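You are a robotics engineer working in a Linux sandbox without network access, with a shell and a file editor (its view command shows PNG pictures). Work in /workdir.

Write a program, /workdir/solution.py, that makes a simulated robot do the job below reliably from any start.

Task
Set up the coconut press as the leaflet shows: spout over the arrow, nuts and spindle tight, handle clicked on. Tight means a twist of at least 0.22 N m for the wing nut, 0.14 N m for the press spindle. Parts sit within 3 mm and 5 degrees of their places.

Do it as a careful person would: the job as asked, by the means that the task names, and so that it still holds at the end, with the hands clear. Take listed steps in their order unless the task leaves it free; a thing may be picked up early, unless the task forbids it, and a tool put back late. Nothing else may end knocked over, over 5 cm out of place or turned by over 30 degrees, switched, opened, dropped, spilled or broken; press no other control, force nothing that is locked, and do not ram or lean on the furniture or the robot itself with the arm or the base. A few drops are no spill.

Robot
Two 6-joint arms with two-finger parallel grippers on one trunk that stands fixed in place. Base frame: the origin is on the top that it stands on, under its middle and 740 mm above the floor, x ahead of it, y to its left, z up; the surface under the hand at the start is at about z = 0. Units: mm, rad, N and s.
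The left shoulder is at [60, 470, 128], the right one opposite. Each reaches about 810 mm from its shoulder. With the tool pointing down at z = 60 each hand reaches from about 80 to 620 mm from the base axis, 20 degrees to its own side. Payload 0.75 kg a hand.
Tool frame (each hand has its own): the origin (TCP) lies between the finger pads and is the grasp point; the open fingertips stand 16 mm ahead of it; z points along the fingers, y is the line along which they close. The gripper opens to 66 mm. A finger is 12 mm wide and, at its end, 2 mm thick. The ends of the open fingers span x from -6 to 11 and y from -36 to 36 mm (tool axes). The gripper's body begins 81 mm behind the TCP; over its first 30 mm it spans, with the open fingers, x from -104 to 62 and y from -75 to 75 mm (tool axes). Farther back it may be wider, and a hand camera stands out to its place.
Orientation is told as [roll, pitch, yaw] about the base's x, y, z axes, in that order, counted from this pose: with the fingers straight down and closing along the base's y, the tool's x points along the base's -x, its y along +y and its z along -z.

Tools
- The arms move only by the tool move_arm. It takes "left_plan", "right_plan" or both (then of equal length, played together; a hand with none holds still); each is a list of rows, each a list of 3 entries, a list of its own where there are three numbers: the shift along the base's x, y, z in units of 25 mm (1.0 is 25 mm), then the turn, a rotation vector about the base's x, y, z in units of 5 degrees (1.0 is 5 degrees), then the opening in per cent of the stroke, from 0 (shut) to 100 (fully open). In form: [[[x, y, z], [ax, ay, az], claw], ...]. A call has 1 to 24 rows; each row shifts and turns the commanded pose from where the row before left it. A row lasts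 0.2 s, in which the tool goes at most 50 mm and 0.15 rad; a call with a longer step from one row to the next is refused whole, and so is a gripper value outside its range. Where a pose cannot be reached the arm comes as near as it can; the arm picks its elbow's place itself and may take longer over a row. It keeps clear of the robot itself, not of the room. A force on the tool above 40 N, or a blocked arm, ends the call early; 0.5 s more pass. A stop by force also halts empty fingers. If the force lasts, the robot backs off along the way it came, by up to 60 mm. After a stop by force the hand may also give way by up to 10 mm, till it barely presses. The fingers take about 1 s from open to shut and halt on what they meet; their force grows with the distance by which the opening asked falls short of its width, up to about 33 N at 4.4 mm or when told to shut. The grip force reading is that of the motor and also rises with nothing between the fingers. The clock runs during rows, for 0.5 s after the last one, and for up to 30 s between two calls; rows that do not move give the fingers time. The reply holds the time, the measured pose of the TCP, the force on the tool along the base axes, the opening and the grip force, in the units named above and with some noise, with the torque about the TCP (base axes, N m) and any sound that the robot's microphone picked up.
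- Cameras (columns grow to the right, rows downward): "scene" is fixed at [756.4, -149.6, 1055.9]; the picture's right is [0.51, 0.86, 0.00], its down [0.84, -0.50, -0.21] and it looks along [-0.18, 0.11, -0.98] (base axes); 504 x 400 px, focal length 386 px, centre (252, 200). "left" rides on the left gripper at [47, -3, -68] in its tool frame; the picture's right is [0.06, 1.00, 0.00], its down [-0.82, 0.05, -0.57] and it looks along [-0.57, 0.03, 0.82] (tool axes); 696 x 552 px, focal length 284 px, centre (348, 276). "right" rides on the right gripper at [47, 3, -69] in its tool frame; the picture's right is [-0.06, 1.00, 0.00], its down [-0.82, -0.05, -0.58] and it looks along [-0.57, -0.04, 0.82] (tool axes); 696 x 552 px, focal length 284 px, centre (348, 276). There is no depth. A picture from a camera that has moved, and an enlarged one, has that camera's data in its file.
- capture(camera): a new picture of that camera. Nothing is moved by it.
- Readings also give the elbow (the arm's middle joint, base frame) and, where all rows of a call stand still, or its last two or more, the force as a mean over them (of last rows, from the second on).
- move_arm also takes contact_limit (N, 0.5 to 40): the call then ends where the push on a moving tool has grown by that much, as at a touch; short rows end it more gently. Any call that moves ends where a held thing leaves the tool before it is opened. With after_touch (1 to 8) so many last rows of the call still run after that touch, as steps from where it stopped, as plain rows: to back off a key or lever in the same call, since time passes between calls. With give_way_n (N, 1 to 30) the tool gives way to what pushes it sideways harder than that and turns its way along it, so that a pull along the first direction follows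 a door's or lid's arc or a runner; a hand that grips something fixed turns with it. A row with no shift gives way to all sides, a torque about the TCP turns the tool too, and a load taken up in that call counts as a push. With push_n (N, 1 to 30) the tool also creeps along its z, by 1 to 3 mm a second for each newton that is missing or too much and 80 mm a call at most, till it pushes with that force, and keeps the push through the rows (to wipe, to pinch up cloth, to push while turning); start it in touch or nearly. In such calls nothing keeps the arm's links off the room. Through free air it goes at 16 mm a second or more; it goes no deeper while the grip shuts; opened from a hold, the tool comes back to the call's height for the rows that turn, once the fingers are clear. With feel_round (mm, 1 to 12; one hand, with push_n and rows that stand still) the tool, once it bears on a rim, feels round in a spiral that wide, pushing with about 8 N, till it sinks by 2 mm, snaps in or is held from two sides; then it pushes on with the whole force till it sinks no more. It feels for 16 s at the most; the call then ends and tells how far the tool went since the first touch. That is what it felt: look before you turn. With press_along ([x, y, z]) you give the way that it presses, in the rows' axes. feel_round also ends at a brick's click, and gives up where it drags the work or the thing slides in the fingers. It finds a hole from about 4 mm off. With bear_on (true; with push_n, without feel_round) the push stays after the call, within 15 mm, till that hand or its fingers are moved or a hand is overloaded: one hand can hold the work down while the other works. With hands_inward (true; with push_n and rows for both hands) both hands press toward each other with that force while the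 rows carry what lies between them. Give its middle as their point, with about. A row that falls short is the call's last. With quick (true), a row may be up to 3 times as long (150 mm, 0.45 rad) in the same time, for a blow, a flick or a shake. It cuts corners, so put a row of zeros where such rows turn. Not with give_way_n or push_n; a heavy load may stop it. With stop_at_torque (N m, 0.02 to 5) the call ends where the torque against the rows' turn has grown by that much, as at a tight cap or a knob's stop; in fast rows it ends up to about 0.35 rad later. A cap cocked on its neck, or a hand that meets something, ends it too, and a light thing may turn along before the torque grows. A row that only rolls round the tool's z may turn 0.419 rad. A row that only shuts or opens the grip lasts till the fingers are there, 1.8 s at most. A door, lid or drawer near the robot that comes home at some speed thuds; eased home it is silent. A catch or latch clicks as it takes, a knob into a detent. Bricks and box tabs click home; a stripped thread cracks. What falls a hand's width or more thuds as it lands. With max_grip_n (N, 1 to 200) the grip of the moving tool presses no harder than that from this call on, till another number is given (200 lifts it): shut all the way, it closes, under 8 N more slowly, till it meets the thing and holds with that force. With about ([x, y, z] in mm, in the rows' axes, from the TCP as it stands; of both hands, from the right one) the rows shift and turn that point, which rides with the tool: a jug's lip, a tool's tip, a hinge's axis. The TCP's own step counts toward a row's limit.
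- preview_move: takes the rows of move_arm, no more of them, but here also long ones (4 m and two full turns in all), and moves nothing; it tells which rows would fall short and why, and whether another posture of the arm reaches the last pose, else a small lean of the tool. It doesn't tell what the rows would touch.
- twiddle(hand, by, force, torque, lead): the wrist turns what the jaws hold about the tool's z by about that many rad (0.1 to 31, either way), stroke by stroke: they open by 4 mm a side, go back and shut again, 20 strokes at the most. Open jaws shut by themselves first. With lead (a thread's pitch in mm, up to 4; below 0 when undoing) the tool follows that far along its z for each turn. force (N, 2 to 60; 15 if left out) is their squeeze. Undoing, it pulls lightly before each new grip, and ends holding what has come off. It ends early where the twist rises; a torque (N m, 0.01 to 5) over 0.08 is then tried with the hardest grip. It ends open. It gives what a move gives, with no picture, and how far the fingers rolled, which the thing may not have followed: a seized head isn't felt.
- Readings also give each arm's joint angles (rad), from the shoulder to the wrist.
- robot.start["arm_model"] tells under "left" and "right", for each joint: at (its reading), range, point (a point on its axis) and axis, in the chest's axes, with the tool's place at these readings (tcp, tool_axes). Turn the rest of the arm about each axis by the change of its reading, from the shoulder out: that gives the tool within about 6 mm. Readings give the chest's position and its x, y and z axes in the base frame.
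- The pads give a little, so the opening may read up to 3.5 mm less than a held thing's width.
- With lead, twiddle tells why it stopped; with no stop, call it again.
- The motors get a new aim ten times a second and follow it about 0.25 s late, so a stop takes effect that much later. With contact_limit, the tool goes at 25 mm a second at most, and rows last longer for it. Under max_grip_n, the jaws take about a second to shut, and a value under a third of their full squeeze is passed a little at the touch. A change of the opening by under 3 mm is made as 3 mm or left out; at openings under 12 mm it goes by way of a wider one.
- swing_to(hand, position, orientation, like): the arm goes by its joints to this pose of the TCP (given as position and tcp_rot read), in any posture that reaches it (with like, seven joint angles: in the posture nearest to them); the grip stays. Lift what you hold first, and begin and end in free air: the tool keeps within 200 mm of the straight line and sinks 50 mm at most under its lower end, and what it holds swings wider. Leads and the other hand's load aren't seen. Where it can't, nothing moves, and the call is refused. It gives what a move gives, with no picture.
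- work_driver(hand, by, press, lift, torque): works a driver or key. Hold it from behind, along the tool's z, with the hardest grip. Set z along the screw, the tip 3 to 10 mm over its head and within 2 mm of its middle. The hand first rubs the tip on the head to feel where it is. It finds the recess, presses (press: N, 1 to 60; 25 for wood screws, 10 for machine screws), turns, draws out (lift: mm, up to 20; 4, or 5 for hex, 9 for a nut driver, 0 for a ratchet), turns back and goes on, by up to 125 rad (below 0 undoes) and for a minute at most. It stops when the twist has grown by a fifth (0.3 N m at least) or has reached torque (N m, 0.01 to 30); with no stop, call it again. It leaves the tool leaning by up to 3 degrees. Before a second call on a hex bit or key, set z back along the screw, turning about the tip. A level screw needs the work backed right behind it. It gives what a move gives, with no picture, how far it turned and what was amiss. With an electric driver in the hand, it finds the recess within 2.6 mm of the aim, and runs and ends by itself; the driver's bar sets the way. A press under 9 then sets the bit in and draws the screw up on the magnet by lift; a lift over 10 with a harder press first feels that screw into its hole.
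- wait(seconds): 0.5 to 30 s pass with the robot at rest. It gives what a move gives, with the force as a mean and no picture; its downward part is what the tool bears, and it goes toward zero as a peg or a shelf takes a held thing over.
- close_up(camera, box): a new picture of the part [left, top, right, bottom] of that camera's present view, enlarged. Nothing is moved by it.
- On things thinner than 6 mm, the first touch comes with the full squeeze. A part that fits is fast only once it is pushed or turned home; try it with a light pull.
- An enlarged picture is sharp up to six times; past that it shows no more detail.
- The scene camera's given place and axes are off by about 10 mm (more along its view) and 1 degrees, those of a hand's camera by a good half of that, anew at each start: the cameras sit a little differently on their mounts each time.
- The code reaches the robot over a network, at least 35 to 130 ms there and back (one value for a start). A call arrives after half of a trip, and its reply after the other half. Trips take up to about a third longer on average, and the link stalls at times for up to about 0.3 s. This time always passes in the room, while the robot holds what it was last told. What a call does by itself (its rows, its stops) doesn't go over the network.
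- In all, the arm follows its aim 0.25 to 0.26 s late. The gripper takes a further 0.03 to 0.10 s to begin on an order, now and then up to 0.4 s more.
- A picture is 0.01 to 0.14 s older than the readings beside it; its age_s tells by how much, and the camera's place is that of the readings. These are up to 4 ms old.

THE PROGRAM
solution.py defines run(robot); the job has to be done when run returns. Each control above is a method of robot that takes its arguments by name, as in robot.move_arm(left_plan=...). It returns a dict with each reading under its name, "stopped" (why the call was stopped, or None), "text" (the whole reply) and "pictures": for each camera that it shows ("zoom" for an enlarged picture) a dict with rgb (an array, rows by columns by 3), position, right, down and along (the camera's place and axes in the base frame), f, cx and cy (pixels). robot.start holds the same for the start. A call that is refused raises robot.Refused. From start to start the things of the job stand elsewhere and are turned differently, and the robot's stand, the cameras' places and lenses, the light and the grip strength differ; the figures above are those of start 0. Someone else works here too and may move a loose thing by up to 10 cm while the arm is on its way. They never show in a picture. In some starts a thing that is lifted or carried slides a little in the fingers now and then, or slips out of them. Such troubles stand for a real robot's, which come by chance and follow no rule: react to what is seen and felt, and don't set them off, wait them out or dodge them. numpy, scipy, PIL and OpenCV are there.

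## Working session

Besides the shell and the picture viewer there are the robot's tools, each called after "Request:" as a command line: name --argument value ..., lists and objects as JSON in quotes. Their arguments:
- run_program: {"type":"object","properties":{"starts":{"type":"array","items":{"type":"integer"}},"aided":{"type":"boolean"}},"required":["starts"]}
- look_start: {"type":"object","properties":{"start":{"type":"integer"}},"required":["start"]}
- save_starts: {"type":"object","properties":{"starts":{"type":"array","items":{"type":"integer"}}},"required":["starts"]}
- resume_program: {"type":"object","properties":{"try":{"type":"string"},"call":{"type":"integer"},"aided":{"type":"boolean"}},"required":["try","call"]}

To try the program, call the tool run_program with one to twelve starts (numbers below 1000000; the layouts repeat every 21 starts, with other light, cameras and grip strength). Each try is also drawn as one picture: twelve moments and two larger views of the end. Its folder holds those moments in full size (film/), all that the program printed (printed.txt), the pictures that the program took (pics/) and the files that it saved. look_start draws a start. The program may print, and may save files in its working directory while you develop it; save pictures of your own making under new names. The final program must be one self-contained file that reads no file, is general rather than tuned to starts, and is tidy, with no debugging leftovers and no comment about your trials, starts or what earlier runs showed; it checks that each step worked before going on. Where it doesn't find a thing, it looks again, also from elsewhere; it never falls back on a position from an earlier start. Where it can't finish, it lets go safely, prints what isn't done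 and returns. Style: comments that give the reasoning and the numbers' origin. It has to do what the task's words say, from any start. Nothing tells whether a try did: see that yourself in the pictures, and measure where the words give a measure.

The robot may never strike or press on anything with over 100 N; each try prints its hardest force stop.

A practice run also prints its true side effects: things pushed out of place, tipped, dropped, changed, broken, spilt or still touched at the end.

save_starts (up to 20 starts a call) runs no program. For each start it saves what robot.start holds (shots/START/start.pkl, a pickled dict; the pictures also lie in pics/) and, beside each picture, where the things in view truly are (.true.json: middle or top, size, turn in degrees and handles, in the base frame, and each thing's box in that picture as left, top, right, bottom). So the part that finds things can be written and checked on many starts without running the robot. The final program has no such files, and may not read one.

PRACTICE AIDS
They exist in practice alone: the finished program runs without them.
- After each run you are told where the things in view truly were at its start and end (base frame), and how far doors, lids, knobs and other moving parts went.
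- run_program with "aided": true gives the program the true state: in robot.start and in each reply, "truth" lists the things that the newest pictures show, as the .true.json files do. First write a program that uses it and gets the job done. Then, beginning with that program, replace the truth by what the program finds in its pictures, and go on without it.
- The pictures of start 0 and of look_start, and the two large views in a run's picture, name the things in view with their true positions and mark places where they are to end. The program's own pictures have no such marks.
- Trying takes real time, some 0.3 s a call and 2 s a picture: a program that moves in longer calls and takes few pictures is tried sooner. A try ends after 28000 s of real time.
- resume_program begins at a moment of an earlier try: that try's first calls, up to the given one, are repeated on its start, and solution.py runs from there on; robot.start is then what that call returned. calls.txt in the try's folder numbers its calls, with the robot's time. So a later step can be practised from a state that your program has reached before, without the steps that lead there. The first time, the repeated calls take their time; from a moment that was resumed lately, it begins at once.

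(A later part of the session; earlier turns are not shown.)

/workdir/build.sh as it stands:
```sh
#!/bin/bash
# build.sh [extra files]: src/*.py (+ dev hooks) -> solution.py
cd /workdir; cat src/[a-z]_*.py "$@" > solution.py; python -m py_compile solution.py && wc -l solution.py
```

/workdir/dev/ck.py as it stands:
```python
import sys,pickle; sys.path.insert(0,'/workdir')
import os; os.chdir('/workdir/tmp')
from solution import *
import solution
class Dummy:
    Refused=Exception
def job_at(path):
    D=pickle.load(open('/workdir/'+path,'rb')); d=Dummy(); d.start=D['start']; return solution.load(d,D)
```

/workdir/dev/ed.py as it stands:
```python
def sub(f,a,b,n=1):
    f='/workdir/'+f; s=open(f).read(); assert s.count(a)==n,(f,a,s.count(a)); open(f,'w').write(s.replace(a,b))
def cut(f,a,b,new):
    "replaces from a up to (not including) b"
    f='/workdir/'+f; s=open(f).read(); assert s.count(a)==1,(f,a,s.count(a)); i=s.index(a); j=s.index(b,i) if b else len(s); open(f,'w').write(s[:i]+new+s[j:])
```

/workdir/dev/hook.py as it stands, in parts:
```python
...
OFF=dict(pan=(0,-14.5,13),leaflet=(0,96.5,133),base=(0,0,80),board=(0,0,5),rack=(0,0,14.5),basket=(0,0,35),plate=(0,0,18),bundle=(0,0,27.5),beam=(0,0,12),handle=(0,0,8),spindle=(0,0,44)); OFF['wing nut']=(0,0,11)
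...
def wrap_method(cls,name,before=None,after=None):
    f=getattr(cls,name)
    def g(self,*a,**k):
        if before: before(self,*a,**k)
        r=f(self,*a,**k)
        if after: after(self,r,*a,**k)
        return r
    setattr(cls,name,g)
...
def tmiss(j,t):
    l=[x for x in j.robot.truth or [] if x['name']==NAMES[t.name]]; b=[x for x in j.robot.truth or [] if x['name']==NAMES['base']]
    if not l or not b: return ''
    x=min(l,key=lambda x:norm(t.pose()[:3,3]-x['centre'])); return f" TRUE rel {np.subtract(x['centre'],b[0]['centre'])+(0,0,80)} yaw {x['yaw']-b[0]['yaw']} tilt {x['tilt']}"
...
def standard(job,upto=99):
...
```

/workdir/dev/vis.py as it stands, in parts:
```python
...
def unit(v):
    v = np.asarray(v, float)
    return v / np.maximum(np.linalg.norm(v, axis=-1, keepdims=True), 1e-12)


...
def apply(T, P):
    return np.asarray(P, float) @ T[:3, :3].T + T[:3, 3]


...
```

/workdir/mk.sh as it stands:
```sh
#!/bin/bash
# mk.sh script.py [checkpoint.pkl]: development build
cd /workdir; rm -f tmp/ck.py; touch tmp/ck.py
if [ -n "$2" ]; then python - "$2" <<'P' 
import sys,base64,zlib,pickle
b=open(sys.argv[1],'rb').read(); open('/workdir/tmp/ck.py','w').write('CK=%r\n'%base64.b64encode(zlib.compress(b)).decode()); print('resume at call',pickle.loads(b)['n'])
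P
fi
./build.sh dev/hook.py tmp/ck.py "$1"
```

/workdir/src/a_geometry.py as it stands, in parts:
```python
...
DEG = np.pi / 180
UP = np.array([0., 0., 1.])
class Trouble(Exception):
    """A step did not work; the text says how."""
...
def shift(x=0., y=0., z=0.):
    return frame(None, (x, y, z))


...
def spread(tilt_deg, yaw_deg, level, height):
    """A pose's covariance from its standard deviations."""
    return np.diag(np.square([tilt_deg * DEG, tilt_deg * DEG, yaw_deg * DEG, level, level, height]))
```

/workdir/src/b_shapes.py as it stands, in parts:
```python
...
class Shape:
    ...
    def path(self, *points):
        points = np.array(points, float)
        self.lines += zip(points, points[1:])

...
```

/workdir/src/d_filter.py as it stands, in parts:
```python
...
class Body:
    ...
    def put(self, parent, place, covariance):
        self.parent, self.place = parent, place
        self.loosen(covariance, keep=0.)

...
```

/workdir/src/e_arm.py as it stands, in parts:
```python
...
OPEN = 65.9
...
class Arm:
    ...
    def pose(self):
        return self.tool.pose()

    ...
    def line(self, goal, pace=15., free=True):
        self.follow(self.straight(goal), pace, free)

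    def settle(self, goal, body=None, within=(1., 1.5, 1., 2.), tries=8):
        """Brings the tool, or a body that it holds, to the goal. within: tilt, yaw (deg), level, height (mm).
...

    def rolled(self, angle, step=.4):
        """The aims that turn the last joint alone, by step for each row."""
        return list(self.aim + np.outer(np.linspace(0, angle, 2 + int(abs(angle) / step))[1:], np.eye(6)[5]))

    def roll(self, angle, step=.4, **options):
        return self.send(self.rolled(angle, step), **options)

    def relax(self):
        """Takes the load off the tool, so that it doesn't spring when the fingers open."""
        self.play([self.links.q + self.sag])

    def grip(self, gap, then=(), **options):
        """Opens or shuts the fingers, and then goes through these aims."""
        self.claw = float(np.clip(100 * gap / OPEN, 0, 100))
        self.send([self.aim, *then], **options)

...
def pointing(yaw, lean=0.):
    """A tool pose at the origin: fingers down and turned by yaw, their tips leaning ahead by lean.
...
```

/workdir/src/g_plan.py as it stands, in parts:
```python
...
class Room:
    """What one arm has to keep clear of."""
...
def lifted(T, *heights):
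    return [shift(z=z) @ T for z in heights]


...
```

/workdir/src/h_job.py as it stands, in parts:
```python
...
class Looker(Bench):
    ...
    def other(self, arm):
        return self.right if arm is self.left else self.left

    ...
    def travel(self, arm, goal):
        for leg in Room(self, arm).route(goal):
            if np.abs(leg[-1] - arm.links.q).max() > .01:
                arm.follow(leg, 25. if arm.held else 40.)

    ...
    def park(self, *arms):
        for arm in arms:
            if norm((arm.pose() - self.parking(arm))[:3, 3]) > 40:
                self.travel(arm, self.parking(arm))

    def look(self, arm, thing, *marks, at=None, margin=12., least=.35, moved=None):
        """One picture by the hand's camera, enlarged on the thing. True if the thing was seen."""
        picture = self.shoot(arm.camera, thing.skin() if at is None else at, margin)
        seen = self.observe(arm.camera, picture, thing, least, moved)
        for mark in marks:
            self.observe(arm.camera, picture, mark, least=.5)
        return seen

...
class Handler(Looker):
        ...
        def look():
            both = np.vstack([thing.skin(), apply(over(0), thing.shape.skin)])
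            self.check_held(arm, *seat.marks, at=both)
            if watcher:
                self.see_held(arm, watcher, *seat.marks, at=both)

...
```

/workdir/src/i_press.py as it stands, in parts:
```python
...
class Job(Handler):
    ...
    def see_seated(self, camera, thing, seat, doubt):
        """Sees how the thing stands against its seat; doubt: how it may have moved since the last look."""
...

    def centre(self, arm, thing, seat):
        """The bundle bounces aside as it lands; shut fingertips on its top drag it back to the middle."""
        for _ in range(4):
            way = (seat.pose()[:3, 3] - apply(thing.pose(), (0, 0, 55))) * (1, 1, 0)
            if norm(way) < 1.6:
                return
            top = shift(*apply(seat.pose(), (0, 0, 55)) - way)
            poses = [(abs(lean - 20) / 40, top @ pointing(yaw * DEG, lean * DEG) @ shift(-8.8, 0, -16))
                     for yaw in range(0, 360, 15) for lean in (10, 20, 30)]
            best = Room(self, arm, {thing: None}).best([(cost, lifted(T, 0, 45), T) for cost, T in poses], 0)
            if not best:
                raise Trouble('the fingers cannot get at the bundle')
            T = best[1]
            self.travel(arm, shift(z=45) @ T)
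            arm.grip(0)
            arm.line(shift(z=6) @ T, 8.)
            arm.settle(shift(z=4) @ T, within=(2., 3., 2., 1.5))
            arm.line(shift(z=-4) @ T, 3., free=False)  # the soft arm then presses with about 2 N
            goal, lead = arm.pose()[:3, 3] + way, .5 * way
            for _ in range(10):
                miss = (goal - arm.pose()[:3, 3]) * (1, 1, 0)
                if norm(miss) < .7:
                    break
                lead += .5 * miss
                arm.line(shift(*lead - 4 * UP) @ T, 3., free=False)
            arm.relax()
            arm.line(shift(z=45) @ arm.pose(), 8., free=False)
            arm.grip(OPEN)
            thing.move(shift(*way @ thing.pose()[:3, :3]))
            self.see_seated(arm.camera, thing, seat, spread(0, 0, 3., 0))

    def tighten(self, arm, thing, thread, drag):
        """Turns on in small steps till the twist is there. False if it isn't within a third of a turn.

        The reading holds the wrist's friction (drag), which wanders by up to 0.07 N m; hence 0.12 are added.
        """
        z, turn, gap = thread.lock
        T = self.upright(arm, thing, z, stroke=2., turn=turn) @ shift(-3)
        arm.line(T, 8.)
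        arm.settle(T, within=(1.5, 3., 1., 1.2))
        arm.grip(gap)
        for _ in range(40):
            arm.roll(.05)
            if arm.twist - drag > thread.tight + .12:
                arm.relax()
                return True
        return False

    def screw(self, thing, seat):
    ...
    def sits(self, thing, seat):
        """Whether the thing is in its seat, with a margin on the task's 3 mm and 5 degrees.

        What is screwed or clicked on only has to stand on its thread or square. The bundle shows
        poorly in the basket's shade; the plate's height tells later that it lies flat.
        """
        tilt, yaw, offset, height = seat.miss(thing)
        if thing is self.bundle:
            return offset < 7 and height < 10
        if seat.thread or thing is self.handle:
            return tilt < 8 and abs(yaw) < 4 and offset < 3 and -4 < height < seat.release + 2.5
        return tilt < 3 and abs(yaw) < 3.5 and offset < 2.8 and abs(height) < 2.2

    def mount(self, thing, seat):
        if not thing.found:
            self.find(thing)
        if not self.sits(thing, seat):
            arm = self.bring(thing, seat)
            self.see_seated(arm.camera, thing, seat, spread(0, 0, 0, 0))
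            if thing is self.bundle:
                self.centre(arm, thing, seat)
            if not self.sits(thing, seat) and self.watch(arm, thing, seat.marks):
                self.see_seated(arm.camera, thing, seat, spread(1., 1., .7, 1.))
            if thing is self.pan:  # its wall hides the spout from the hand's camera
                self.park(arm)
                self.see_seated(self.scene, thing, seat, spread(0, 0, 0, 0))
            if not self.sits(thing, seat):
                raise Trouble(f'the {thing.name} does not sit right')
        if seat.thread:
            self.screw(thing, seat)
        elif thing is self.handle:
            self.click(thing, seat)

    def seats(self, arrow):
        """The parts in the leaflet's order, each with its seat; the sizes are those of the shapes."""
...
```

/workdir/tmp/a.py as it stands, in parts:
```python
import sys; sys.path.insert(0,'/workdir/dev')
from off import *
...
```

```bash
cd /workdir && cat > tmp/e.py <<'E'
import sys; sys.path.insert(0,'/workdir/dev')
from ed import *
cut('src/i_press.py','    def centre(','    def tighten(','''    def centre(self, arm, thing, seat):
        """The bundle bounces aside as it lands; shut fingertips on its top drag it back to the middle."""
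        for attempt in range(5):
            # Only its top shows, which tells little of its tilt and height; a flat foot settles these.
            thing.put(seat.parent, seat.place, spread(.1, 1., 3., .3))
            if not self.look(arm, thing, *seat.marks, margin=25, least=.3):
                thing.found = False
                raise Trouble('the bundle does not lie in the basket')
            way = ((seat.pose() + self.basket.pose()) / 2 - thing.pose())[:3, 3] * (1, 1, 0)
            if norm(way) < 1.3 or attempt == 4:
                return
            top = shift(*apply(thing.pose(), (0, 0, 55)))
            poses = [(abs(lean - 20) / 40, top @ pointing(yaw * DEG, lean * DEG) @ shift(-8.8, 0, -16))
                     for yaw in range(0, 360, 15) for lean in (10, 20, 30)]
            best = Room(self, arm, {thing: None}).best([(cost, lifted(T, 0, 45), T) for cost, T in poses], 0)
            if not best:
                return
            self.travel(arm, shift(z=45) @ best[1])
            arm.grip(0)
            arm.drag(best[1], way)
            arm.line(shift(z=45) @ arm.pose(), 8., free=False)
            arm.grip(OPEN)

''')
sub('src/e_arm.py','''    def rolled(self, angle''','''    def drag(self, T, way):
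        """Comes down to touch at T and moves on by way. With the aim 5 mm too low, it presses with about 3 N."""
        self.line(shift(z=8) @ T, 8.)
        self.settle(shift(z=4) @ T, within=(2., 3., 2., 1.5))
        self.line(shift(z=-5) @ T, 3., free=False)
        goal, lead = self.pose()[:3, 3] + way, np.zeros(3)
        for _ in range(16):
            miss = (goal - self.pose()[:3, 3]) * (1, 1, 0)
            if miss @ way < 0:
                break
            lead += .6 * miss + .7 * unit(way)
            self.line(shift(*lead - 5 * UP) @ T, 3., free=False)
        self.relax()

    def rolled(self, angle''')
sub('src/i_press.py','''            self.see_seated(arm.camera, thing, seat, spread(0, 0, 0, 0))
            if thing is self.bundle:
                self.centre(arm, thing, seat)
''','''            if thing is self.bundle:
                return self.centre(arm, thing, seat)
            self.see_seated(arm.camera, thing, seat, spread(0, 0, 0, 0))
''')
E
python tmp/e.py
cat > dev/r11.py <<'E'

wrap_method(Arm,'drag',lambda a,T,way:print(f'   [{a.robot.n}] DRAG {way} {tmiss(JOB,JOB.bundle)}'))
def script(j):
    global JOB; JOB=j
    standard(j,3)
    t,seat=j.seats(j.arrow)[2]; place=seat.place
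    for k,a in enumerate(range(0,360,60)):
        arm=j.arms[k//3]; j.park(j.other(arm))
        top = shift(*apply(t.pose(), (0, 0, 55)))
        T=Room(j, arm, {t: None}).best([(0, lifted(T, 0, 45), T) for T in [top @ pointing(yaw * DEG, 20 * DEG) @ shift(-8.8, 0, -16) for yaw in range(0,360,15)]], 0)[1]
        j.travel(arm,shift(z=45)@T); arm.grip(0); print('PUSH OFF',a); arm.drag(T,np.array([3.5*np.cos(a*DEG),3.5*np.sin(a*DEG),0])); arm.line(shift(z=45) @ arm.pose(), 8., free=False); arm.grip(OPEN)
        print('CENTRE'); j.centre(arm,t,seat); print(f'   [{j.robot.n}] END',(t.pose()-seat.pose())[:2,3],tmiss(j,t)[:25],'basket',tmiss(j,j.basket)[:25],'pan',tmiss(j,j.pan))
E
./mk.sh dev/r11.py runs/034_start7/ck_2basket.pkl
```

```text
resume at call 149
2098 solution.py
```

Request:
resume_program --try "034_start7" --call 149 --aided true

```text
start 7: the program ran to its end; ended at 589 s after 246 calls; force stops 0; side effects: none; picture: runs/038_start7/film.png
truly, at the start (base frame, mm): coconut press base middle [535.0, 72.0, 80.0], turned 89.0 degrees; drip pan middle [628.0, -186.0, 23.0], turned 34.0 degrees; pierced basket middle [479.0, -275.0, 45.0], turned -79.0 degrees; grated coconut bundle middle [454.0, -183.0, 38.0], turned 90.0 degrees; pressing plate middle [588.0, -340.0, 28.0], turned 140.0 degrees; cross beam middle [636.0, 310.0, 41.0], turned 89.0 degrees; wing nut middle [555.0, 247.0, 40.0], turned 89.0 degrees; wing nut middle [557.0, 322.0, 40.0], turned 89.0 degrees; press spindle middle [478.0, 394.0, 49.0], turned 89.0 degrees; red press handle middle [456.0, 285.0, 37.0], turned 89.0 degrees; coconut press leaflet middle [182.0, 39.0, 133.0], turned 96.0 degrees; press parts board middle [540.0, -243.0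, 5.0], turned 90.0 degrees
truly, at the end (base frame, mm): coconut press base middle [354.0, 27.0, 80.0], turned 97.0 degrees; drip pan middle [369.0, 29.0, 31.0], turned 96.0 degrees; pierced basket middle [353.0, 27.0, 57.0], turned 4.0 degrees; grated coconut bundle middle [354.0, 27.0, 50.0], turned 97.0 degrees; pressing plate middle [588.0, -340.0, 28.0], turned 140.0 degrees; cross beam middle [636.0, 310.0, 41.0], turned 89.0 degrees; wing nut middle [555.0, 247.0, 40.0], turned 89.0 degrees; wing nut middle [557.0, 322.0, 40.0], turned 89.0 degrees; press spindle middle [478.0, 394.0, 49.0], turned 89.0 degrees; red press handle middle [456.0, 285.0, 37.0], turned 89.0 degrees; coconut press leaflet middle [182.0, 39.0, 133.0], turned 96.0 degrees; press parts board middle [540.0, -243.0, 5.0], turned 90.0 degrees; press parts rack middle [537.0, 333.0, 15.0], turned 89.0 degrees
0
   [221] DRAG [-0.3 -1.4 -0. ]  TRUE rel [ 0.  2. 50.] yaw 0.0 tilt 0
   [232] right sees bundle 0.51 n77 moved [-0.   0.1 -0. ] [ 0.6 -0.9 -0.5] err [-4.1 -2.5 -1. ] yaw 0.0 tilt 0.0/0
== 3bundle done at call 232, sim 363s real 110s
ALL DONE
PUSH OFF 0
   [238] DRAG [3.5 0.  0. ]  TRUE rel [ 0.  2. 50.] yaw 0.0 tilt 0
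CENTRE
   [252] left sees bundle 0.60 n79 moved [-0.  0. -0.] [ 2.3 -2.3  1.2] err [-5.1 -0.2 -1. ] yaw 0.0 tilt 0.0/0
   [254] DRAG [-2.  -1.1 -0. ]  TRUE rel [ 2.  1. 50.] yaw 0.0 tilt 0
   [271] END [-0.1  0.2]  TRUE rel [ 1. -1. 50.] y basket  TRUE rel [ 0.  0. 57.] y pan  TRUE rel [15.  2. 31.] yaw -1.0 tilt 0
PUSH OFF 60
   [273] DRAG [1.8 3.  0. ]  TRUE rel [ 1. -1. 50.] yaw 1.0 tilt 0
CENTRE
   [288] left sees bundle 0.62 n81 moved [-0.   0.1 -0. ] [ 0.9 -1.9  1.4] err [-5.   0.  -0.9] yaw 0.0 tilt 0.0/0
   [290] DRAG [-1.8 -0.5 -0. ]  TRUE rel [ 2.  0. 50.] yaw 1.0 tilt 0
   [306] END [0.8 0.5]  TRUE rel [ 1.  0. 50.] y basket  TRUE rel [ 0.  0. 57.] y pan  TRUE rel [15.  2. 31.] yaw -1.0 tilt 0
PUSH OFF 120
   [308] DRAG [-1.7  3.   0. ]  TRUE rel [ 1.  0. 50.] yaw 1.0 tilt 0
CENTRE
   [319] left sees bundle 0.59 n75 moved [ 0.   0.1 -0. ] [ 0.1 -0.6  1.6] err [-5.   0.3 -0.9] yaw 0.0 tilt 0.0/0
   [319] END [ 0.8 -0.4]  TRUE rel [ 1. -1. 50.] y basket  TRUE rel [ 0.  0. 57.] y pan  TRUE rel [15.  2. 31.] yaw -1.0 tilt 0
PUSH OFF 180
   [325] DRAG [-3.5  0.   0. ]  TRUE rel [ 1. -1. 50.] yaw 1.0 tilt 0
CENTRE
   [340] right sees bundle 0.60 n81 moved [-0.1 -0.1  0. ] [-0.6  1.3  1.2] err [-4.6 -0.4 -0.9] yaw 0.0 tilt 0.0/0
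   [340] END [-0.8 -0.7]  TRUE rel [-1. -1. 50.] y basket  TRUE rel [-1.  0. 57.] y pan  TRUE rel [15.  2. 31.] yaw -1.0 tilt 0
PUSH OFF 240
   [343] DRAG [-1.8 -3.   0. ]  TRUE rel [-1. -1. 50.] yaw 1.0 tilt 0
CENTRE
   [352] right sees bundle 0.66 n62 moved [0. 0. 0.] [-1.9  2.1  1. ] err [-4.  -1.4 -0.9] yaw 0.0 tilt 0.0/0
   [354] DRAG [ 1.6  1.5 -0. ]  TRUE rel [-2. -1. 50.] yaw 0.0 tilt 0
   [363] END [-1.2 -0.6]  TRUE rel [-1.  0. 50.] y basket  TRUE rel [-1.  0. 57.] y pan  TRUE rel [15.  2. 31.] yaw -1.0 tilt 0
PUSH OFF 300
   [365] DRAG [ 1.8 -3.   0. ]  TRUE rel [-1.  0. 50.] yaw 0.0 tilt 0
CENTRE
   [379] right sees bundle 0.68 n68 moved [0. 0. 0.] [-2.   0.6  0.9] err [-4.8 -1.4 -1. ] yaw 0.0 tilt 0.0/0
   [382] DRAG [ 0.3  1.8 -0. ]  TRUE rel [ 0. -1. 50.] yaw 0.0 tilt 0
   [395] END [ 0.1 -0.7]  TRUE rel [ 0.  0. 50.] y basket  TRUE rel [-1.  0. 57.] y pan  TRUE rel [15.  2. 31.] yaw -1.0 tilt 0
```

```bash
cd /workdir && grep -v sees runs/038_start7/printed.txt | cut -c1-150 | tail -n +7 | head -60
```

```text
   [189] DRAG [ 4.   0.7 -0. ]  TRUE rel [-4.  0. 50.] yaw -1.0 tilt 0
   [204] DRAG [ 1.7 -0.4 -0. ]  TRUE rel [-2.  1. 50.] yaw 0.0 tilt 0
   [221] DRAG [-0.3 -1.4 -0. ]  TRUE rel [ 0.  2. 50.] yaw 0.0 tilt 0
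== 3bundle done at call 232, sim 363s real 110s
ALL DONE
PUSH OFF 0
   [238] DRAG [3.5 0.  0. ]  TRUE rel [ 0.  2. 50.] yaw 0.0 tilt 0
CENTRE
   [254] DRAG [-2.  -1.1 -0. ]  TRUE rel [ 2.  1. 50.] yaw 0.0 tilt 0
   [271] END [-0.1  0.2]  TRUE rel [ 1. -1. 50.] y basket  TRUE rel [ 0.  0. 57.] y pan  TRUE rel [15.  2. 31.] yaw -1.0 tilt 0
PUSH OFF 60
   [273] DRAG [1.8 3.  0. ]  TRUE rel [ 1. -1. 50.] yaw 1.0 tilt 0
CENTRE
   [290] DRAG [-1.8 -0.5 -0. ]  TRUE rel [ 2.  0. 50.] yaw 1.0 tilt 0
   [306] END [0.8 0.5]  TRUE rel [ 1.  0. 50.] y basket  TRUE rel [ 0.  0. 57.] y pan  TRUE rel [15.  2. 31.] yaw -1.0 tilt 0
PUSH OFF 120
   [308] DRAG [-1.7  3.   0. ]  TRUE rel [ 1.  0. 50.] yaw 1.0 tilt 0
CENTRE
   [319] END [ 0.8 -0.4]  TRUE rel [ 1. -1. 50.] y basket  TRUE rel [ 0.  0. 57.] y pan  TRUE rel [15.  2. 31.] yaw -1.0 tilt 0
PUSH OFF 180
   [325] DRAG [-3.5  0.   0. ]  TRUE rel [ 1. -1. 50.] yaw 1.0 tilt 0
CENTRE
   [340] END [-0.8 -0.7]  TRUE rel [-1. -1. 50.] y basket  TRUE rel [-1.  0. 57.] y pan  TRUE rel [15.  2. 31.] yaw -1.0 tilt 0
PUSH OFF 240
   [343] DRAG [-1.8 -3.   0. ]  TRUE rel [-1. -1. 50.] yaw 1.0 tilt 0
CENTRE
   [354] DRAG [ 1.6  1.5 -0. ]  TRUE rel [-2. -1. 50.] yaw 0.0 tilt 0
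   [363] END [-1.2 -0.6]  TRUE rel [-1.  0. 50.] y basket  TRUE rel [-1.  0. 57.] y pan  TRUE rel [15.  2. 31.] yaw -1.0 tilt 0
PUSH OFF 300
   [365] DRAG [ 1.8 -3.   0. ]  TRUE rel [-1.  0. 50.] yaw 0.0 tilt 0
CENTRE
   [382] DRAG [ 0.3  1.8 -0. ]  TRUE rel [ 0. -1. 50.] yaw 0.0 tilt 0
   [395] END [ 0.1 -0.7]  TRUE rel [ 0.  0. 50.] y basket  TRUE rel [-1.  0. 57.] y pan  TRUE rel [15.  2. 31.] yaw -1.0 tilt 0
```

```bash
cd /workdir && sed -i 's/if norm(way) < 1.3 or attempt == 4/if norm(way) < 1.7 or attempt == 4/' src/i_press.py && cat > dev/r12.py <<'E'

_t=Job.tighten
def tighten(j,arm,t,th,drag):
    r=_t(j,arm,t,th,drag); print('MORE',end='')
    for k in range(16):
        arm.roll(.05)
        if arm.twist>(.8 if th.tight>.2 else .6) or arm.stopped: break
    print(); arm.relax(); return r
Job.tighten=tighten
E
./mk.sh dev/r12.py runs/034_start6/ck_6nut.pkl
```

```text
resume at call 378
2095 solution.py
```

Request:
resume_program --try "034_start6" --call 378 --aided true

```text
start 6: the program ran to its end; ended at 1154 s after 361 calls; force stops 0; side effects: none; picture: runs/039_start6/film.png
truly, at the start (base frame, mm): coconut press base middle [509.0, 63.0, 80.0], turned 87.0 degrees; drip pan middle [613.0, -209.0, 23.0], turned 16.0 degrees; pierced basket middle [399.0, -360.0, 42.0], turned -67.0 degrees; grated coconut bundle middle [445.0, -175.0, 38.0], turned 90.0 degrees; pressing plate middle [612.0, -352.0, 28.0], turned 146.0 degrees; cross beam middle [659.0, 319.0, 41.0], turned 90.0 degrees; wing nut middle [579.0, 254.0, 40.0], turned 90.0 degrees; wing nut middle [579.0, 329.0, 40.0], turned 90.0 degrees; press spindle middle [498.0, 398.0, 49.0], turned 90.0 degrees; red press handle middle [479.0, 288.0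, 37.0], turned 90.0 degrees; coconut press leaflet middle [192.0, 21.0, 133.0], turned 89.0 degrees; press parts board middle [530.0, -235.0, 5.0], turned 90.0 degrees; press parts rack middle [559.0, 339.0, 15.0], turned 90.0 degrees
truly, at the end (base frame, mm): coconut press base middle [362.0, 32.0, 80.0], turned 90.0 degrees; drip pan middle [369.0, 44.0, 31.0], turned 149.0 degrees; pierced basket middle [362.0, 32.0, 57.0], turned -55.0 degrees; grated coconut bundle middle [359.0, 32.0, 50.0], turned 103.0 degrees; pressing plate middle [361.0, 32.0, 95.0], turned 115.0 degrees; cross beam middle [363.0, 32.0, 145.0], turned 90.0 degrees; wing nut middle [363.0, 104.0, 162.0], turned 0.0 degrees; wing nut middle [362.0, -40.0, 162.0], turned 7.0 degrees; press spindle middle [363.0, 33.0, 158.0], turned 16.0 degrees; red press handle middle [363.0, 33.0, 196.0], turned 106.0 degrees; press parts rack middle [559.0, 339.0, 15.0], turned 90.0 degrees; press parts board middle [530.0, -235.0, 5.0], turned 90.0 degrees
[601] SEATED spindle tilt 0.7 yaw 0.0 off 0.6 h 6.3 xy [-0.3  1.1] TRUE rel [  1.   0. 164.] yaw -11.0 tilt 0
   [626] left sees base 0.53 n119 moved [-0.1 -0.1  0. ] [ 0.5 -0.3 -0.8] err [ 5.9 -4.8 -0. ] yaw -0.8 tilt 0.0/0
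   [626] SEATED spindle tilt 0.8 yaw 0.0 off 0.7 h 3.3 xy [-0.3  1.2] TRUE rel [  1.   1. 161.] yaw -11.0 tilt 0
   [650] left sees base 0.53 n125 moved [-0.1 -0.1  0. ] [ 0.4 -0.2 -0.8] err [ 5.9 -4.8 -0. ] yaw -0.8 tilt 0.0/0
   [650] SEATED spindle tilt 0.7 yaw 0.0 off 0.7 h 0.4 xy [-0.3  1.2] TRUE rel [  1.   1. 158.] yaw -11.0 tilt 0
   [660] STOPPED stopped in row 5 (left hand): the torque grew by the amount asked; the commanded pose is now the measured one
   stroke False q5 0.01 twist -0.23 gap 31.0
   [663] SEATED spindle tilt 0.7 yaw 0.0 off 0.6 h -0.1 xy [0. 1.] TRUE rel [  1.   1. 158.] yaw -57.0 tilt 0
   [663] tighten drag 0.08: 0.18/9.4 0.23/9.4 0.29/9.4 0.32/9.4 0.34/9.4 0.30/9.4 0.38/9.4 -> True lean 1
MORE 0.50/9.8 0.50/10.3 0.43/10.7 0.38/11.1 0.41/11.5 0.37/11.8 0.38/12.2 0.32/12.4 0.34/12.6 0.26/12.8 0.25/13.0 0.23/13.0 0.25/13.2 0.19/13.3 0.20/13.3 0.19/13.3
   [699] SEATED spindle tilt 0.1 yaw 0.0 off 0.1 h -0.6 xy [0.1 0.2] TRUE rel [  1.   1. 158.] yaw -74.0 tilt 0
== 8spindle done at call 700, sim 1095s real 1272s
[700] take handle left lean 20/0 at [487.4 281.7  29. ]
   gap 22.8 33.0
   [716] left sees spindle 0.46 n18 NO moved [-0.1 -0.  -0. ] [ 0.6  0.2 -0.4] err [ 5.2 -5.4 -0.2] yaw -0.5 tilt 0.2/0
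   [716] l tilt 0.2 yaw 0.1 off 1.1 h 28.6 xy [ 0.3 -1. ] f [ 3.5 -4.5  2.7]
   [719] left sees spindle 0.40 n27 NO moved [-0.  0.  0.] [-0.1  0.3  0.3] err [ 5.1 -5.4 -0.2] yaw -0.5 tilt 0.2/0
   [719] l tilt 0.2 yaw -0.2 off 0.5 h 17.6 xy [ 0.6 -0. ] f [ 2.7 -2.4  1.7]
   [722] left sees spindle 0.42 n25 NO moved [-0.1  0.   0. ] [-0.5  0.6  0.5] err [ 5.1 -4.4 -0.2] yaw -0.5 tilt 0.2/0
   [722] l tilt 0.3 yaw -0.1 off 1.0 h 0.7 xy [-1.1 -0.1] f [ 3.  -3.1  2.5]
   [726] left sees handle 0.81 n212 moved [0.  0.9 0.2] [-1.1  0.2 -1.2] err [ 5.4 -5.1  0.2] yaw -0.4 tilt 0.2/0
   [726] left sees spindle 0.49 n38 NO moved [0.  0.1 0. ] [-0.1 -0.   0.6] err [ 5.1 -5.5 -0.2] yaw -0.5 tilt 0.2/0
   [726] SEATED handle tilt 0.2 yaw 0.1 off 0.8 h 1.5 xy [-0.6  0.4] TRUE rel [  1.   0. 197.] yaw 16.0 tilt 0
   [730] SEATED handle tilt 0.7 yaw -0.0 off 0.3 h 0.9 xy [-0.2  0.4] TRUE rel [  1.   0. 197.] yaw 16.0 tilt 0
   [734] heard: snap
   [735] pressed 20 {}
== 9handle done at call 736, sim 1146s real 1338s
ALL DONE
```

```bash
cd /workdir && grep -v sees runs/039_start6/printed.txt | cut -c1-330 | head -70
```

```text
[380] take wing nut left lean 10/0 at [587.  246.4  29. ]
   gap 36.8 32.5
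   [398] l tilt 0.4 yaw 0.0 off 3.1 h 22.8 xy [ 2.3 -2.1] f [-3.2  4.1 -3. ]
   [402] l tilt 0.2 yaw 0.0 off 0.3 h 14.4 xy [ 0.2 -0.3] f [ 1.3 -1.8  1. ]
   [409] pressed 4 {'feel_round': 3}
   [410] l tilt 0.3 yaw 0.0 off 0.4 h 7.6 xy [0.3 0.3] f [ 0.2 -0.1  1.1]
   [413] SEATED wing nut tilt 0.1 yaw 0.0 off 0.5 h 7.5 xy [0.4 0.3] TRUE rel [  0.  72. 170.] yaw -43.0 tilt 0
   [417] SEATED wing nut tilt 0.1 yaw 0.0 off 0.4 h 7.1 xy [0.3 0.2] TRUE rel [  0.  72. 170.] yaw -43.0 tilt 0
   [426] SEATED wing nut tilt 0.2 yaw 0.0 off 0.1 h 6.9 xy [0.1 0.1] TRUE rel [  1.  72. 169.] yaw -141.0 tilt 0
   [439] SEATED wing nut tilt 0.2 yaw 0.0 off 0.1 h 5.1 xy [0. 0.] TRUE rel [  1.  72. 167.] yaw 40.0 tilt 0
   [455] SEATED wing nut tilt 0.4 yaw 0.0 off 0.1 h 2.4 xy [ 0.1 -0.1] TRUE rel [  1.  72. 165.] yaw 42.0 tilt 0
   [473] SEATED wing nut tilt 0.5 yaw 0.0 off 0.1 h 0.1 xy [ 0.2 -0.1] TRUE rel [  1.  72. 162.] yaw 40.0 tilt 0
   [476] STOPPED stopped in row 10 (left hand): the torque grew by the amount asked; the commanded pose is now the measured one
   stroke False q5 0.42 twist 0.07 gap 36.8
   [479] SEATED wing nut tilt 0.4 yaw 0.0 off 0.0 h -0.4 xy [-0. -0.] TRUE rel [  1.  72. 162.] yaw -74.0 tilt 0
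   [479] tighten drag 0.08: 0.04/23.8 0.07/23.8 0.05/23.8 0.08/23.8 0.07/23.8 0.06/23.8 0.16/24.1 0.42/24.8 -> True lean 1
MORE 0.48/25.1 0.47/25.3 0.57/25.3 0.65/25.6 0.74/25.8 0.32/26.6 0.62/26.8 0.86/27.0
   [505] SEATED wing nut tilt 0.4 yaw 0.0 off 0.1 h -0.3 xy [-0.1  0. ] TRUE rel [  1.  72. 162.] yaw -90.0 tilt 0
== 7nut done at call 506, sim 867s real 953s
[506] take spindle left lean 20/0 at [507.7 391.3   5. ]
   gap 31.0 32.5
   [524] l tilt 0.4 yaw 0.0 off 3.2 h 51.2 xy [ 2.8 -1.8] f [-3.9  4.2 -4.7]
   [527] l tilt 0.3 yaw 0.0 off 1.0 h 48.5 xy [-0.6 -0.6] f [ 1.2 -1.3 -1.8]
   [539] l tilt 0.4 yaw 0.0 off 0.5 h 11.7 xy [0.6 0.6] f [ 1.7 -3.3  1.4]
   [543] SEATED spindle tilt 0.4 yaw 0.0 off 0.5 h 11.6 xy [0.2 0.8] TRUE rel [  1.   0. 170.] yaw -58.0 tilt 0
   [548] SEATED spindle tilt 0.4 yaw 0.0 off 0.5 h 11.6 xy [0.3 0.6] TRUE rel [  1.   0. 170.] yaw -58.0 tilt 0
   [560] SEATED spindle tilt 0.4 yaw 0.0 off 0.5 h 11.6 xy [-0.   0.8] TRUE rel [  1.   0. 169.] yaw -100.0 tilt 0
   [578] SEATED spindle tilt 0.7 yaw 0.0 off 0.6 h 9.3 xy [-0.3  1.1] TRUE rel [  1.   0. 167.] yaw -12.0 tilt 0
   [601] SEATED spindle tilt 0.7 yaw 0.0 off 0.6 h 6.3 xy [-0.3  1.1] TRUE rel [  1.   0. 164.] yaw -11.0 tilt 0
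   [626] SEATED spindle tilt 0.8 yaw 0.0 off 0.7 h 3.3 xy [-0.3  1.2] TRUE rel [  1.   1. 161.] yaw -11.0 tilt 0
   [650] SEATED spindle tilt 0.7 yaw 0.0 off 0.7 h 0.4 xy [-0.3  1.2] TRUE rel [  1.   1. 158.] yaw -11.0 tilt 0
   [660] STOPPED stopped in row 5 (left hand): the torque grew by the amount asked; the commanded pose is now the measured one
   stroke False q5 0.01 twist -0.23 gap 31.0
   [663] SEATED spindle tilt 0.7 yaw 0.0 off 0.6 h -0.1 xy [0. 1.] TRUE rel [  1.   1. 158.] yaw -57.0 tilt 0
   [663] tighten drag 0.08: 0.18/9.4 0.23/9.4 0.29/9.4 0.32/9.4 0.34/9.4 0.30/9.4 0.38/9.4 -> True lean 1
MORE 0.50/9.8 0.50/10.3 0.43/10.7 0.38/11.1 0.41/11.5 0.37/11.8 0.38/12.2 0.32/12.4 0.34/12.6 0.26/12.8 0.25/13.0 0.23/13.0 0.25/13.2 0.19/13.3 0.20/13.3 0.19/13.3
   [699] SEATED spindle tilt 0.1 yaw 0.0 off 0.1 h -0.6 xy [0.1 0.2] TRUE rel [  1.   1. 158.] yaw -74.0 tilt 0
== 8spindle done at call 700, sim 1095s real 1272s
[700] take handle left lean 20/0 at [487.4 281.7  29. ]
   gap 22.8 33.0
   [716] l tilt 0.2 yaw 0.1 off 1.1 h 28.6 xy [ 0.3 -1. ] f [ 3.5 -4.5  2.7]
   [719] l tilt 0.2 yaw -0.2 off 0.5 h 17.6 xy [ 0.6 -0. ] f [ 2.7 -2.4  1.7]
   [722] l tilt 0.3 yaw -0.1 off 1.0 h 0.7 xy [-1.1 -0.1] f [ 3.  -3.1  2.5]
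   [726] SEATED handle tilt 0.2 yaw 0.1 off 0.8 h 1.5 xy [-0.6  0.4] TRUE rel [  1.   0. 197.] yaw 16.0 tilt 0
   [730] SEATED handle tilt 0.7 yaw -0.0 off 0.3 h 0.9 xy [-0.2  0.4] TRUE rel [  1.   0. 197.] yaw 16.0 tilt 0
   [734] heard: snap
   [735] pressed 20 {}
== 9handle done at call 736, sim 1146s real 1338s
ALL DONE
```

```bash
cd /workdir
cat > tmp/e.py <<'E'
import sys; sys.path.insert(0,'/workdir/dev')
from ed import *
sub('src/i_press.py','''        The reading holds the wrist's friction (drag), which wanders by up to 0.07 N m; hence 0.12 are added.
''','''        The reading holds the wrist's friction (drag), which wanders by up to 0.07 N m; hence 0.12 are
        added. A weak grip may be forced open before that; the bare twist then has to do.
''')
sub('src/i_press.py','''        arm.grip(gap)
        for _ in range(40):
            arm.roll(.05)
            if arm.twist - drag > thread.tight + .12:
''','''        arm.grip(gap)
        gaps, twists = [arm.gap], []
        for _ in range(40):
            arm.roll(.05)
            gaps.append(arm.gap)
            twists.append(arm.twist - drag)
            if max(twists) > thread.tight + (.03 if arm.gap > min(gaps) + 1.5 else .12):
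''')
E
python tmp/e.py && ./mk.sh dev/r0.py && df -h . | tail -1
```

```text
2090 solution.py
/dev/vda        252G  3.5G   78G   5% /
```

Request:
run_program --starts '[1,10,12,14,15,16,17,18,19,21,23,26]' --aided true

```text
start 1: the program ran to its end; ended at 1161 s after 676 calls; force stops 0; side effects: none; picture: runs/040_start1/film.png
truly, at the start (base frame, mm): coconut press base middle [530.0, 59.0, 80.0], turned 88.0 degrees; drip pan middle [599.0, -180.0, 23.0], turned 90.0 degrees; pierced basket middle [399.0, -335.0, 45.0], turned -38.0 degrees; grated coconut bundle middle [646.0, -292.0, 38.0], turned 78.0 degrees; pressing plate middle [527.0, -306.0, 28.0], turned 15.0 degrees; cross beam middle [656.0, 329.0, 41.0], turned 92.0 degrees; wing nut middle [578.0, 262.0, 40.0], turned 92.0 degrees; wing nut middle [576.0, 336.0, 40.0], turned 92.0 degrees; press spindle middle [493.0, 404.0, 49.0], turned 92.0 degrees; red press handle middle [477.0, 293.0, 37.0], turned 92.0 degrees; coconut press leaflet middle [178.0, 41.0, 133.0], turned 88.0 degrees; press parts rack middle [555.0, 346.0, 15.0], turned 92.0 degrees; press parts board middle [530.0, -235.0, 5.0], turned 90.0 degrees
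truly, at the end (base frame, mm): coconut press base middle [348.0, 25.0, 80.0], turned 89.0 degrees; drip pan middle [363.0, 25.0, 31.0], turned 90.0 degrees; pierced basket middle [347.0, 24.0, 57.0], turned 67.0 degrees; pressing plate middle [348.0, 24.0, 95.0], turned 88.0 degrees; cross beam middle [348.0, 26.0, 145.0], turned 89.0 degrees; wing nut middle [350.0, 97.0, 162.0], turned 30.0 degrees; wing nut middle [347.0, -47.0, 162.0], turned 15.0 degrees; press spindle middle [348.0, 26.0, 158.0], turned 24.0 degrees; red press handle middle [348.0, 26.0, 196.0], turned 114.0 degrees; press parts rack middle [555.0, 346.0, 15.0], turned 92.0 degrees; press parts board middle [530.0, -235.0, 5.0], turned 90.0 degrees
f 0.4 h 11.4 xy [ 0.2 -0.9] TRUE rel [  0.   1. 169.] yaw -102.0 tilt 0
   [574] left sees base 0.54 n91 moved [-0.1 -0.2 -0. ] [ 0.7 -0.2 -0.9] err [-1.3 -2.2 -0. ] yaw -0.4 tilt 0.0/0
   [574] SEATED spindle tilt 0.7 yaw 0.0 off 0.5 h 9.2 xy [ 0.4 -1. ] TRUE rel [  0.   1. 167.] yaw -12.0 tilt 0
   [588] SEATED spindle tilt 0.8 yaw 0.0 off 0.6 h 6.2 xy [ 0.4 -1.2] TRUE rel [  0.   1. 164.] yaw -13.0 tilt 0
   [606] SEATED spindle tilt 0.9 yaw 0.0 off 0.7 h 3.3 xy [ 0.5 -1.2] TRUE rel [  0.   1. 161.] yaw -11.0 tilt 0
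   [623] left sees base 0.55 n100 moved [ 0.  -0.1 -0. ] [ 0.2  0.  -0.9] err [-1.3 -2.1 -0. ] yaw -0.5 tilt 0.0/0
   [623] SEATED spindle tilt 1.0 yaw 0.0 off 0.7 h 0.3 xy [ 0.6 -1.3] TRUE rel [  0.   1. 158.] yaw -12.0 tilt 0
   [625] STOPPED stopped in row 4 (left hand): the torque grew by the amount asked; the commanded pose is now the measured one
   stroke False q5 -0.02 twist -0.08 gap 31.0
   [628] SEATED spindle tilt 0.8 yaw 0.0 off 0.6 h -0.0 xy [ 0.2 -1.2] TRUE rel [  0.   1. 158.] yaw -56.0 tilt 0
   [628] tighten drag 0.07: 0.20/9.5 0.25/9.5 0.27/9.5 0.34/9.5 -> True lean 0
   [637] SEATED spindle tilt 0.7 yaw 0.0 off 0.5 h -0.2 xy [-0.1 -1. ] TRUE rel [  0.   1. 158.] yaw -65.0 tilt 0
== 8spindle done at call 638, sim 1100s real 1549s
[638] take handle left lean 20/0 at [477.1 289.1  29. ]
   gap 22.8 33.2
   [651] left sees spindle 0.49 n19 NO moved [ 0.  0. -0.] [ 0.2 -0.3 -0. ] err [-1.7 -2.1  0.3] yaw -0.3 tilt 0.6/0
   [651] l tilt 0.8 yaw 0.0 off 1.4 h 30.0 xy [ 0.2 -1.5] f [ 4.  -6.1  2.7]
   [653] left sees spindle 0.47 n17 NO moved [-0. -0.  0.] [-0.4 -0.1  0.1] err [-1.7 -2.1  0.3] yaw -0.3 tilt 0.6/0
   [653] l tilt 0.7 yaw 0.2 off 0.4 h 21.1 xy [-0.1  0.5] f [-2.   1.7 -0.3]
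   [658] left sees spindle 0.48 n17 NO moved [-0. -0.  0.] [-0.2  0.   0.2] err [-1.7 -2.1  0.3] yaw -0.3 tilt 0.6/0
   [658] l tilt 0.2 yaw 0.0 off 0.3 h 1.0 xy [ 0.1 -0.3] f [ 1.1 -2.2  1.3]
   [662] left sees spindle 0.45 n33 NO moved [ 0.1 -0.1 -0. ] [-0.2 -0.9 -0.8] err [-1.7 -2.1  0.3] yaw -0.3 tilt 0.6/0
   [662] SEATED handle tilt 1.1 yaw 0.0 off 1.0 h 0.9 xy [-0.4 -1.1] TRUE rel [  0.   1. 197.] yaw 25.0 tilt 0
   [667] left sees spindle 0.49 n24 NO moved [ 0.  0. -0.] [ 0.  -0.7 -0. ] err [-1.7 -2.1  0.3] yaw -0.3 tilt 0.6/0
   [667] SEATED handle tilt 0.9 yaw 0.4 off 0.6 h 0.2 xy [-0.2 -0.7] TRUE rel [  0.   1. 197.] yaw 25.0 tilt 0
   [671] heard: snap
   [672] pressed 20 {}
== 9handle done at call 673, sim 1154s real 1611s
ALL DONE

start 10: the program ran to its end; ended at 493 s after 316 calls; force stops 0; side effects: press basket is still touched; picture: runs/040_start10/film.png
truly, at the start (base frame, mm): coconut press base middle [524.0, 72.0, 80.0], turned 104.0 degrees; drip pan middle [613.0, -196.0, 23.0], turned -92.0 degrees; pierced basket middle [363.0, -362.0, 40.0], turned -90.0 degrees; grated coconut bundle middle [498.0, -329.0, 38.0], turned -78.0 degrees; pressing plate middle [622.0, -323.0, 28.0], turned 4.0 degrees; cross beam middle [654.0, 337.0, 41.0], turned 92.0 degrees; wing nut middle [577.0, 270.0, 40.0], turned 92.0 degrees; wing nut middle [574.0, 344.0, 40.0], turned 92.0 degrees; press spindle middle [491.0, 412.0, 49.0], turned 92.0 degrees; red press handle middle [475.0, 301.0, 37.0], turned 92.0 degrees; coconut press leaflet middle [196.0, 71.0, 133.0], turned 96.0 degrees; press parts board middle [530.0, -235.0, 5.0], turned 90.0 degrees
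truly, at the end (base frame, mm): coconut press base middle [373.0, 34.0, 80.0], turned 94.0 degrees; drip pan middle [387.0, 35.0, 31.0], turned 95.0 degrees; pierced basket middle [299.0, -234.0, 59.0], turned 159.0 degrees; grated coconut bundle middle [498.0, -329.0, 38.0], turned -78.0 degrees; pressing plate middle [622.0, -323.0, 28.0], turned 4.0 degrees; cross beam middle [654.0, 337.0, 41.0], turned 92.0 degrees; wing nut middle [577.0, 270.0, 40.0], turned 92.0 degrees; wing nut middle [574.0, 344.0, 40.0], turned 92.0 degrees; press spindle middle [491.0, 412.0, 49.0], turned 92.0 degrees; red press handle middle [475.0, 301.0, 37.0], turned 92.0 degrees; press parts board middle [530.0, -235.0, 5.0], turned 90.0 degrees; coconut press leaflet middle [196.0, 71.0, 133.0], turned 96.0 degrees; press parts rack middle [553.0, 354.0, 15.0], turned 92.0 degrees
[-0.4  0.5] f [ 1.6  1.6 -1.9]
   [218] r tilt 0.0 yaw 0.0 off 1.2 h 0.4 xy [ 1.1 -0.3] f [-1.5 -1.6  7.4]
[223] take basket right lean 20/-5 at [ 301.5 -318.7    0.8]
   [242] right sees basket 0.76 n181 moved [ 3.6  1.5 -0.1] [-1.4  3.2  2.3] err [ 1.1 -5.3 -0.1] yaw 0.0 tilt 4.0/4
   gap 2.9 32.8
Mishap: the basket cannot be brought to its place in this grip.
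[242] recover
   [246] r tilt 4.2 yaw 0.0 off 361.1 h 30.7 xy [-349.1  100.4] f [ 0.4  0.5 -3.4]
   to free place [ 300. -280.    0.]
   [248] r tilt 0.6 yaw 0.0 off 2.5 h 21.4 xy [-2.3  1.6] f [-2.1 -3.  -0.7]
   [251] r tilt 0.3 yaw 0.0 off 0.6 h 5.8 xy [0.5 0.4] f [-0.9 -0.4  0. ]
   [254] r tilt 0.2 yaw 0.0 off 1.2 h 0.4 xy [ 0.9 -1. ] f [ 0.8 -0.5  4.9]
[259] take basket right lean 20/-5 at [ 300.3 -278.5   -0.1]
   [278] right sees basket 0.75 n180 moved [3.6 2.5 0.7] [-3.3  3.   2.6] err [ 1.4 -4.9 -0.1] yaw 0.0 tilt 4.7/5
   gap 3.0 33.3
Mishap: the basket cannot be brought to its place in this grip.
[278] recover
   [282] r tilt 5.3 yaw 0.0 off 322.6 h 26.4 xy [-309.9   99.8] f [ 0.4  0.  -3.7]
   to free place [ 300. -240.    0.]
   [285] r tilt 0.3 yaw 0.0 off 0.4 h 25.6 xy [ 0.3 -0.3] f [ 2.   2.6 -0.7]
   [289] r tilt 0.3 yaw 0.0 off 1.0 h 6.9 xy [ 0.7 -0.6] f [ 1.5  1.9 -1.4]
   [292] r tilt 0.0 yaw 0.0 off 0.3 h 0.6 xy [0.1 0.2] f [-0.2 -2.8 10. ]
[297] take basket right lean 20/-5 at [ 300.3 -238.9   -0.1]
   [316] right sees basket 0.75 n170 moved [4.3 6.  0.4] [-5.8  3.3  4.6] err [ 1.1 -5.   0.4] yaw 0.0 tilt 6.9/7
   gap 2.2 33.1
Mishap: the basket cannot be brought to its place in this grip.
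Traceback (most recent call last):
  File "solution.py", line 2087, in run
    try: script(job)
         ~~~~~~^^^^^
  File "solution.py", line 2078, in standard
    job.persist(job.mount,thing,seat); job.done=k+1; dump(job,f"{k+1}{thing.name.split()[-1]}")
    ~~~~~~~~~~~^^^^^^^^^^^^^^^^^^^^^^
  File "solution.py", line 1947, in persist
    raise last
  File "solution.py", line 1943, in persist
    return step(*arguments)
  File "solution.py", line 1903, in mount
    arm = self.bring(thing, seat)
  File "solution.py", line 1636, in bring
    self.lower(arm, place)
    ~~~~~~~~~~^^^^^^^^^^^^
  File "solution.py", line 2045, in g
    r=f(self,*a,**k)
  File "solution.py", line 1521, in lower
    raise Trouble(f'the {thing.name} cannot be brought to its place in this grip')
<run_path>.Trouble: the basket cannot be brought to its place in this grip
== fail done at call 316, sim 492s real 610s

start 12: the program ran to its end; ended at 415 s after 216 calls; force stops 0; side effects: press pan is still touched; picture: runs/040_start12/film.png
truly, at the start (base frame, mm): coconut press base middle [527.0, 70.0, 80.0], turned 97.0 degrees; drip pan middle [573.0, -202.0, 23.0], turned 175.0 degrees; pierced basket middle [480.0, -328.0, 45.0], turned 89.0 degrees; grated coconut bundle middle [384.0, -326.0, 28.0], turned 16.0 degrees; pressing plate middle [573.0, -356.0, 28.0], turned 102.0 degrees; cross beam middle [653.0, 313.0, 41.0], turned 85.0 degrees; wing nut middle [567.0, 256.0, 40.0], turned 85.0 degrees; wing nut middle [574.0, 331.0, 40.0], turned 85.0 degrees; press spindle middle [501.0, 408.0, 49.0], turned 85.0 degrees; red press handle middle [471.0, 300.0, 37.0], turned 85.0 degrees; coconut press leaflet middle [178.0, 47.0, 133.0], turned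 86.0 degrees; press parts board middle [566.0, -259.0, 5.0], turned 89.0 degrees; press parts rack middle [555.0, 342.0, 15.0], turned 85.0 degrees
truly, at the end (base frame, mm): coconut press base middle [346.0, 29.0, 80.0], turned 86.0 degrees; drip pan middle [328.0, 34.0, 68.0], turned -92.0 degrees; pierced basket middle [480.0, -328.0, 45.0], turned 89.0 degrees; grated coconut bundle middle [384.0, -326.0, 28.0], turned 16.0 degrees; pressing plate middle [573.0, -356.0, 28.0], turned 102.0 degrees; cross beam middle [653.0, 313.0, 41.0], turned 85.0 degrees; wing nut middle [567.0, 256.0, 40.0], turned 85.0 degrees; wing nut middle [574.0, 331.0, 40.0], turned 85.0 degrees; press spindle middle [501.0, 408.0, 49.0], turned 85.0 degrees; red press handle middle [471.0, 300.0, 37.0], turned 85.0 degrees; coconut press leaflet middle [178.0, 47.0, 133.0], turned 86.0 degrees; press parts board middle [566.0, -259.0, 5.0], turned 89.0 degrees; press parts rack middle [555.0, 342.0, 15.0], turned 85.0 degrees
 [347.3  27.3  17.8]
   [168] left sees pan 0.81 n251 moved [ 0.1 -0.3  2.3] [ 2.4 -2.3 -0.2] err [-30.2  -0.9  -0.4] yaw -179.9 tilt 1.6/1
   gap 2.0 32.2
   [174] left sees base 0.86 n177 moved [ 0.  -0.3  0.3] [ 1.9  1.  -0.1] err [-0.1 -1.3 -0. ] yaw 0.3 tilt 0.0/0
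   [174] l tilt 0.1 yaw -0.2 off 0.6 h 149.0 xy [-0.5 -0.4] f [ 3.6 -7.4  0.3]
   [177] l tilt 0.1 yaw -0.4 off 1.0 h 9.5 xy [ 0.9 -0.2] f [ 1.6 -3.6 -1. ]
   [184] l tilt 0.2 yaw -0.1 off 1.0 h -0.2 xy [-0.6  0.8] f [-0.7  1.8  1.6]
   [188] left sees pan 0.87 n243 moved [-0.1 -0.1  0.2] [-0.2 -2.2 -0.1] err [ 0.2 -1.  -0.2] yaw 0.5 tilt 0.3/0
   [188] SEATED pan tilt 0.4 yaw -179.8 off 1.2 h -0.3 xy [-0.   1.2] TRUE rel [-16.   1.  31.] yaw -180.0 tilt 0
   [190] SEATED pan tilt 0.5 yaw -179.9 off 1.4 h -0.2 xy [-0.2  1.4] TRUE rel [-16.   1.  31.] yaw -180.0 tilt 0
   [194] SEATED pan tilt 0.3 yaw -179.9 off 1.5 h -0.2 xy [-0.1  1.5] TRUE rel [-16.   1.  31.] yaw -180.0 tilt 0
Mishap: the pan does not sit right.
[194] recover
[196] take pan left lean 0/0 at [344.2  27.7  17.8]
   gap 2.0 32.0
Mishap: the left arm finds no free way.
[212] recover
   [216] l tilt 1.7 yaw -178.1 off 5.2 h 36.1 xy [3.6 4.2] f [-0.2 -0.1 -3.5]
   to free place [500.  40.   0.]
Mishap: the left arm finds no free way.
Traceback (most recent call last):
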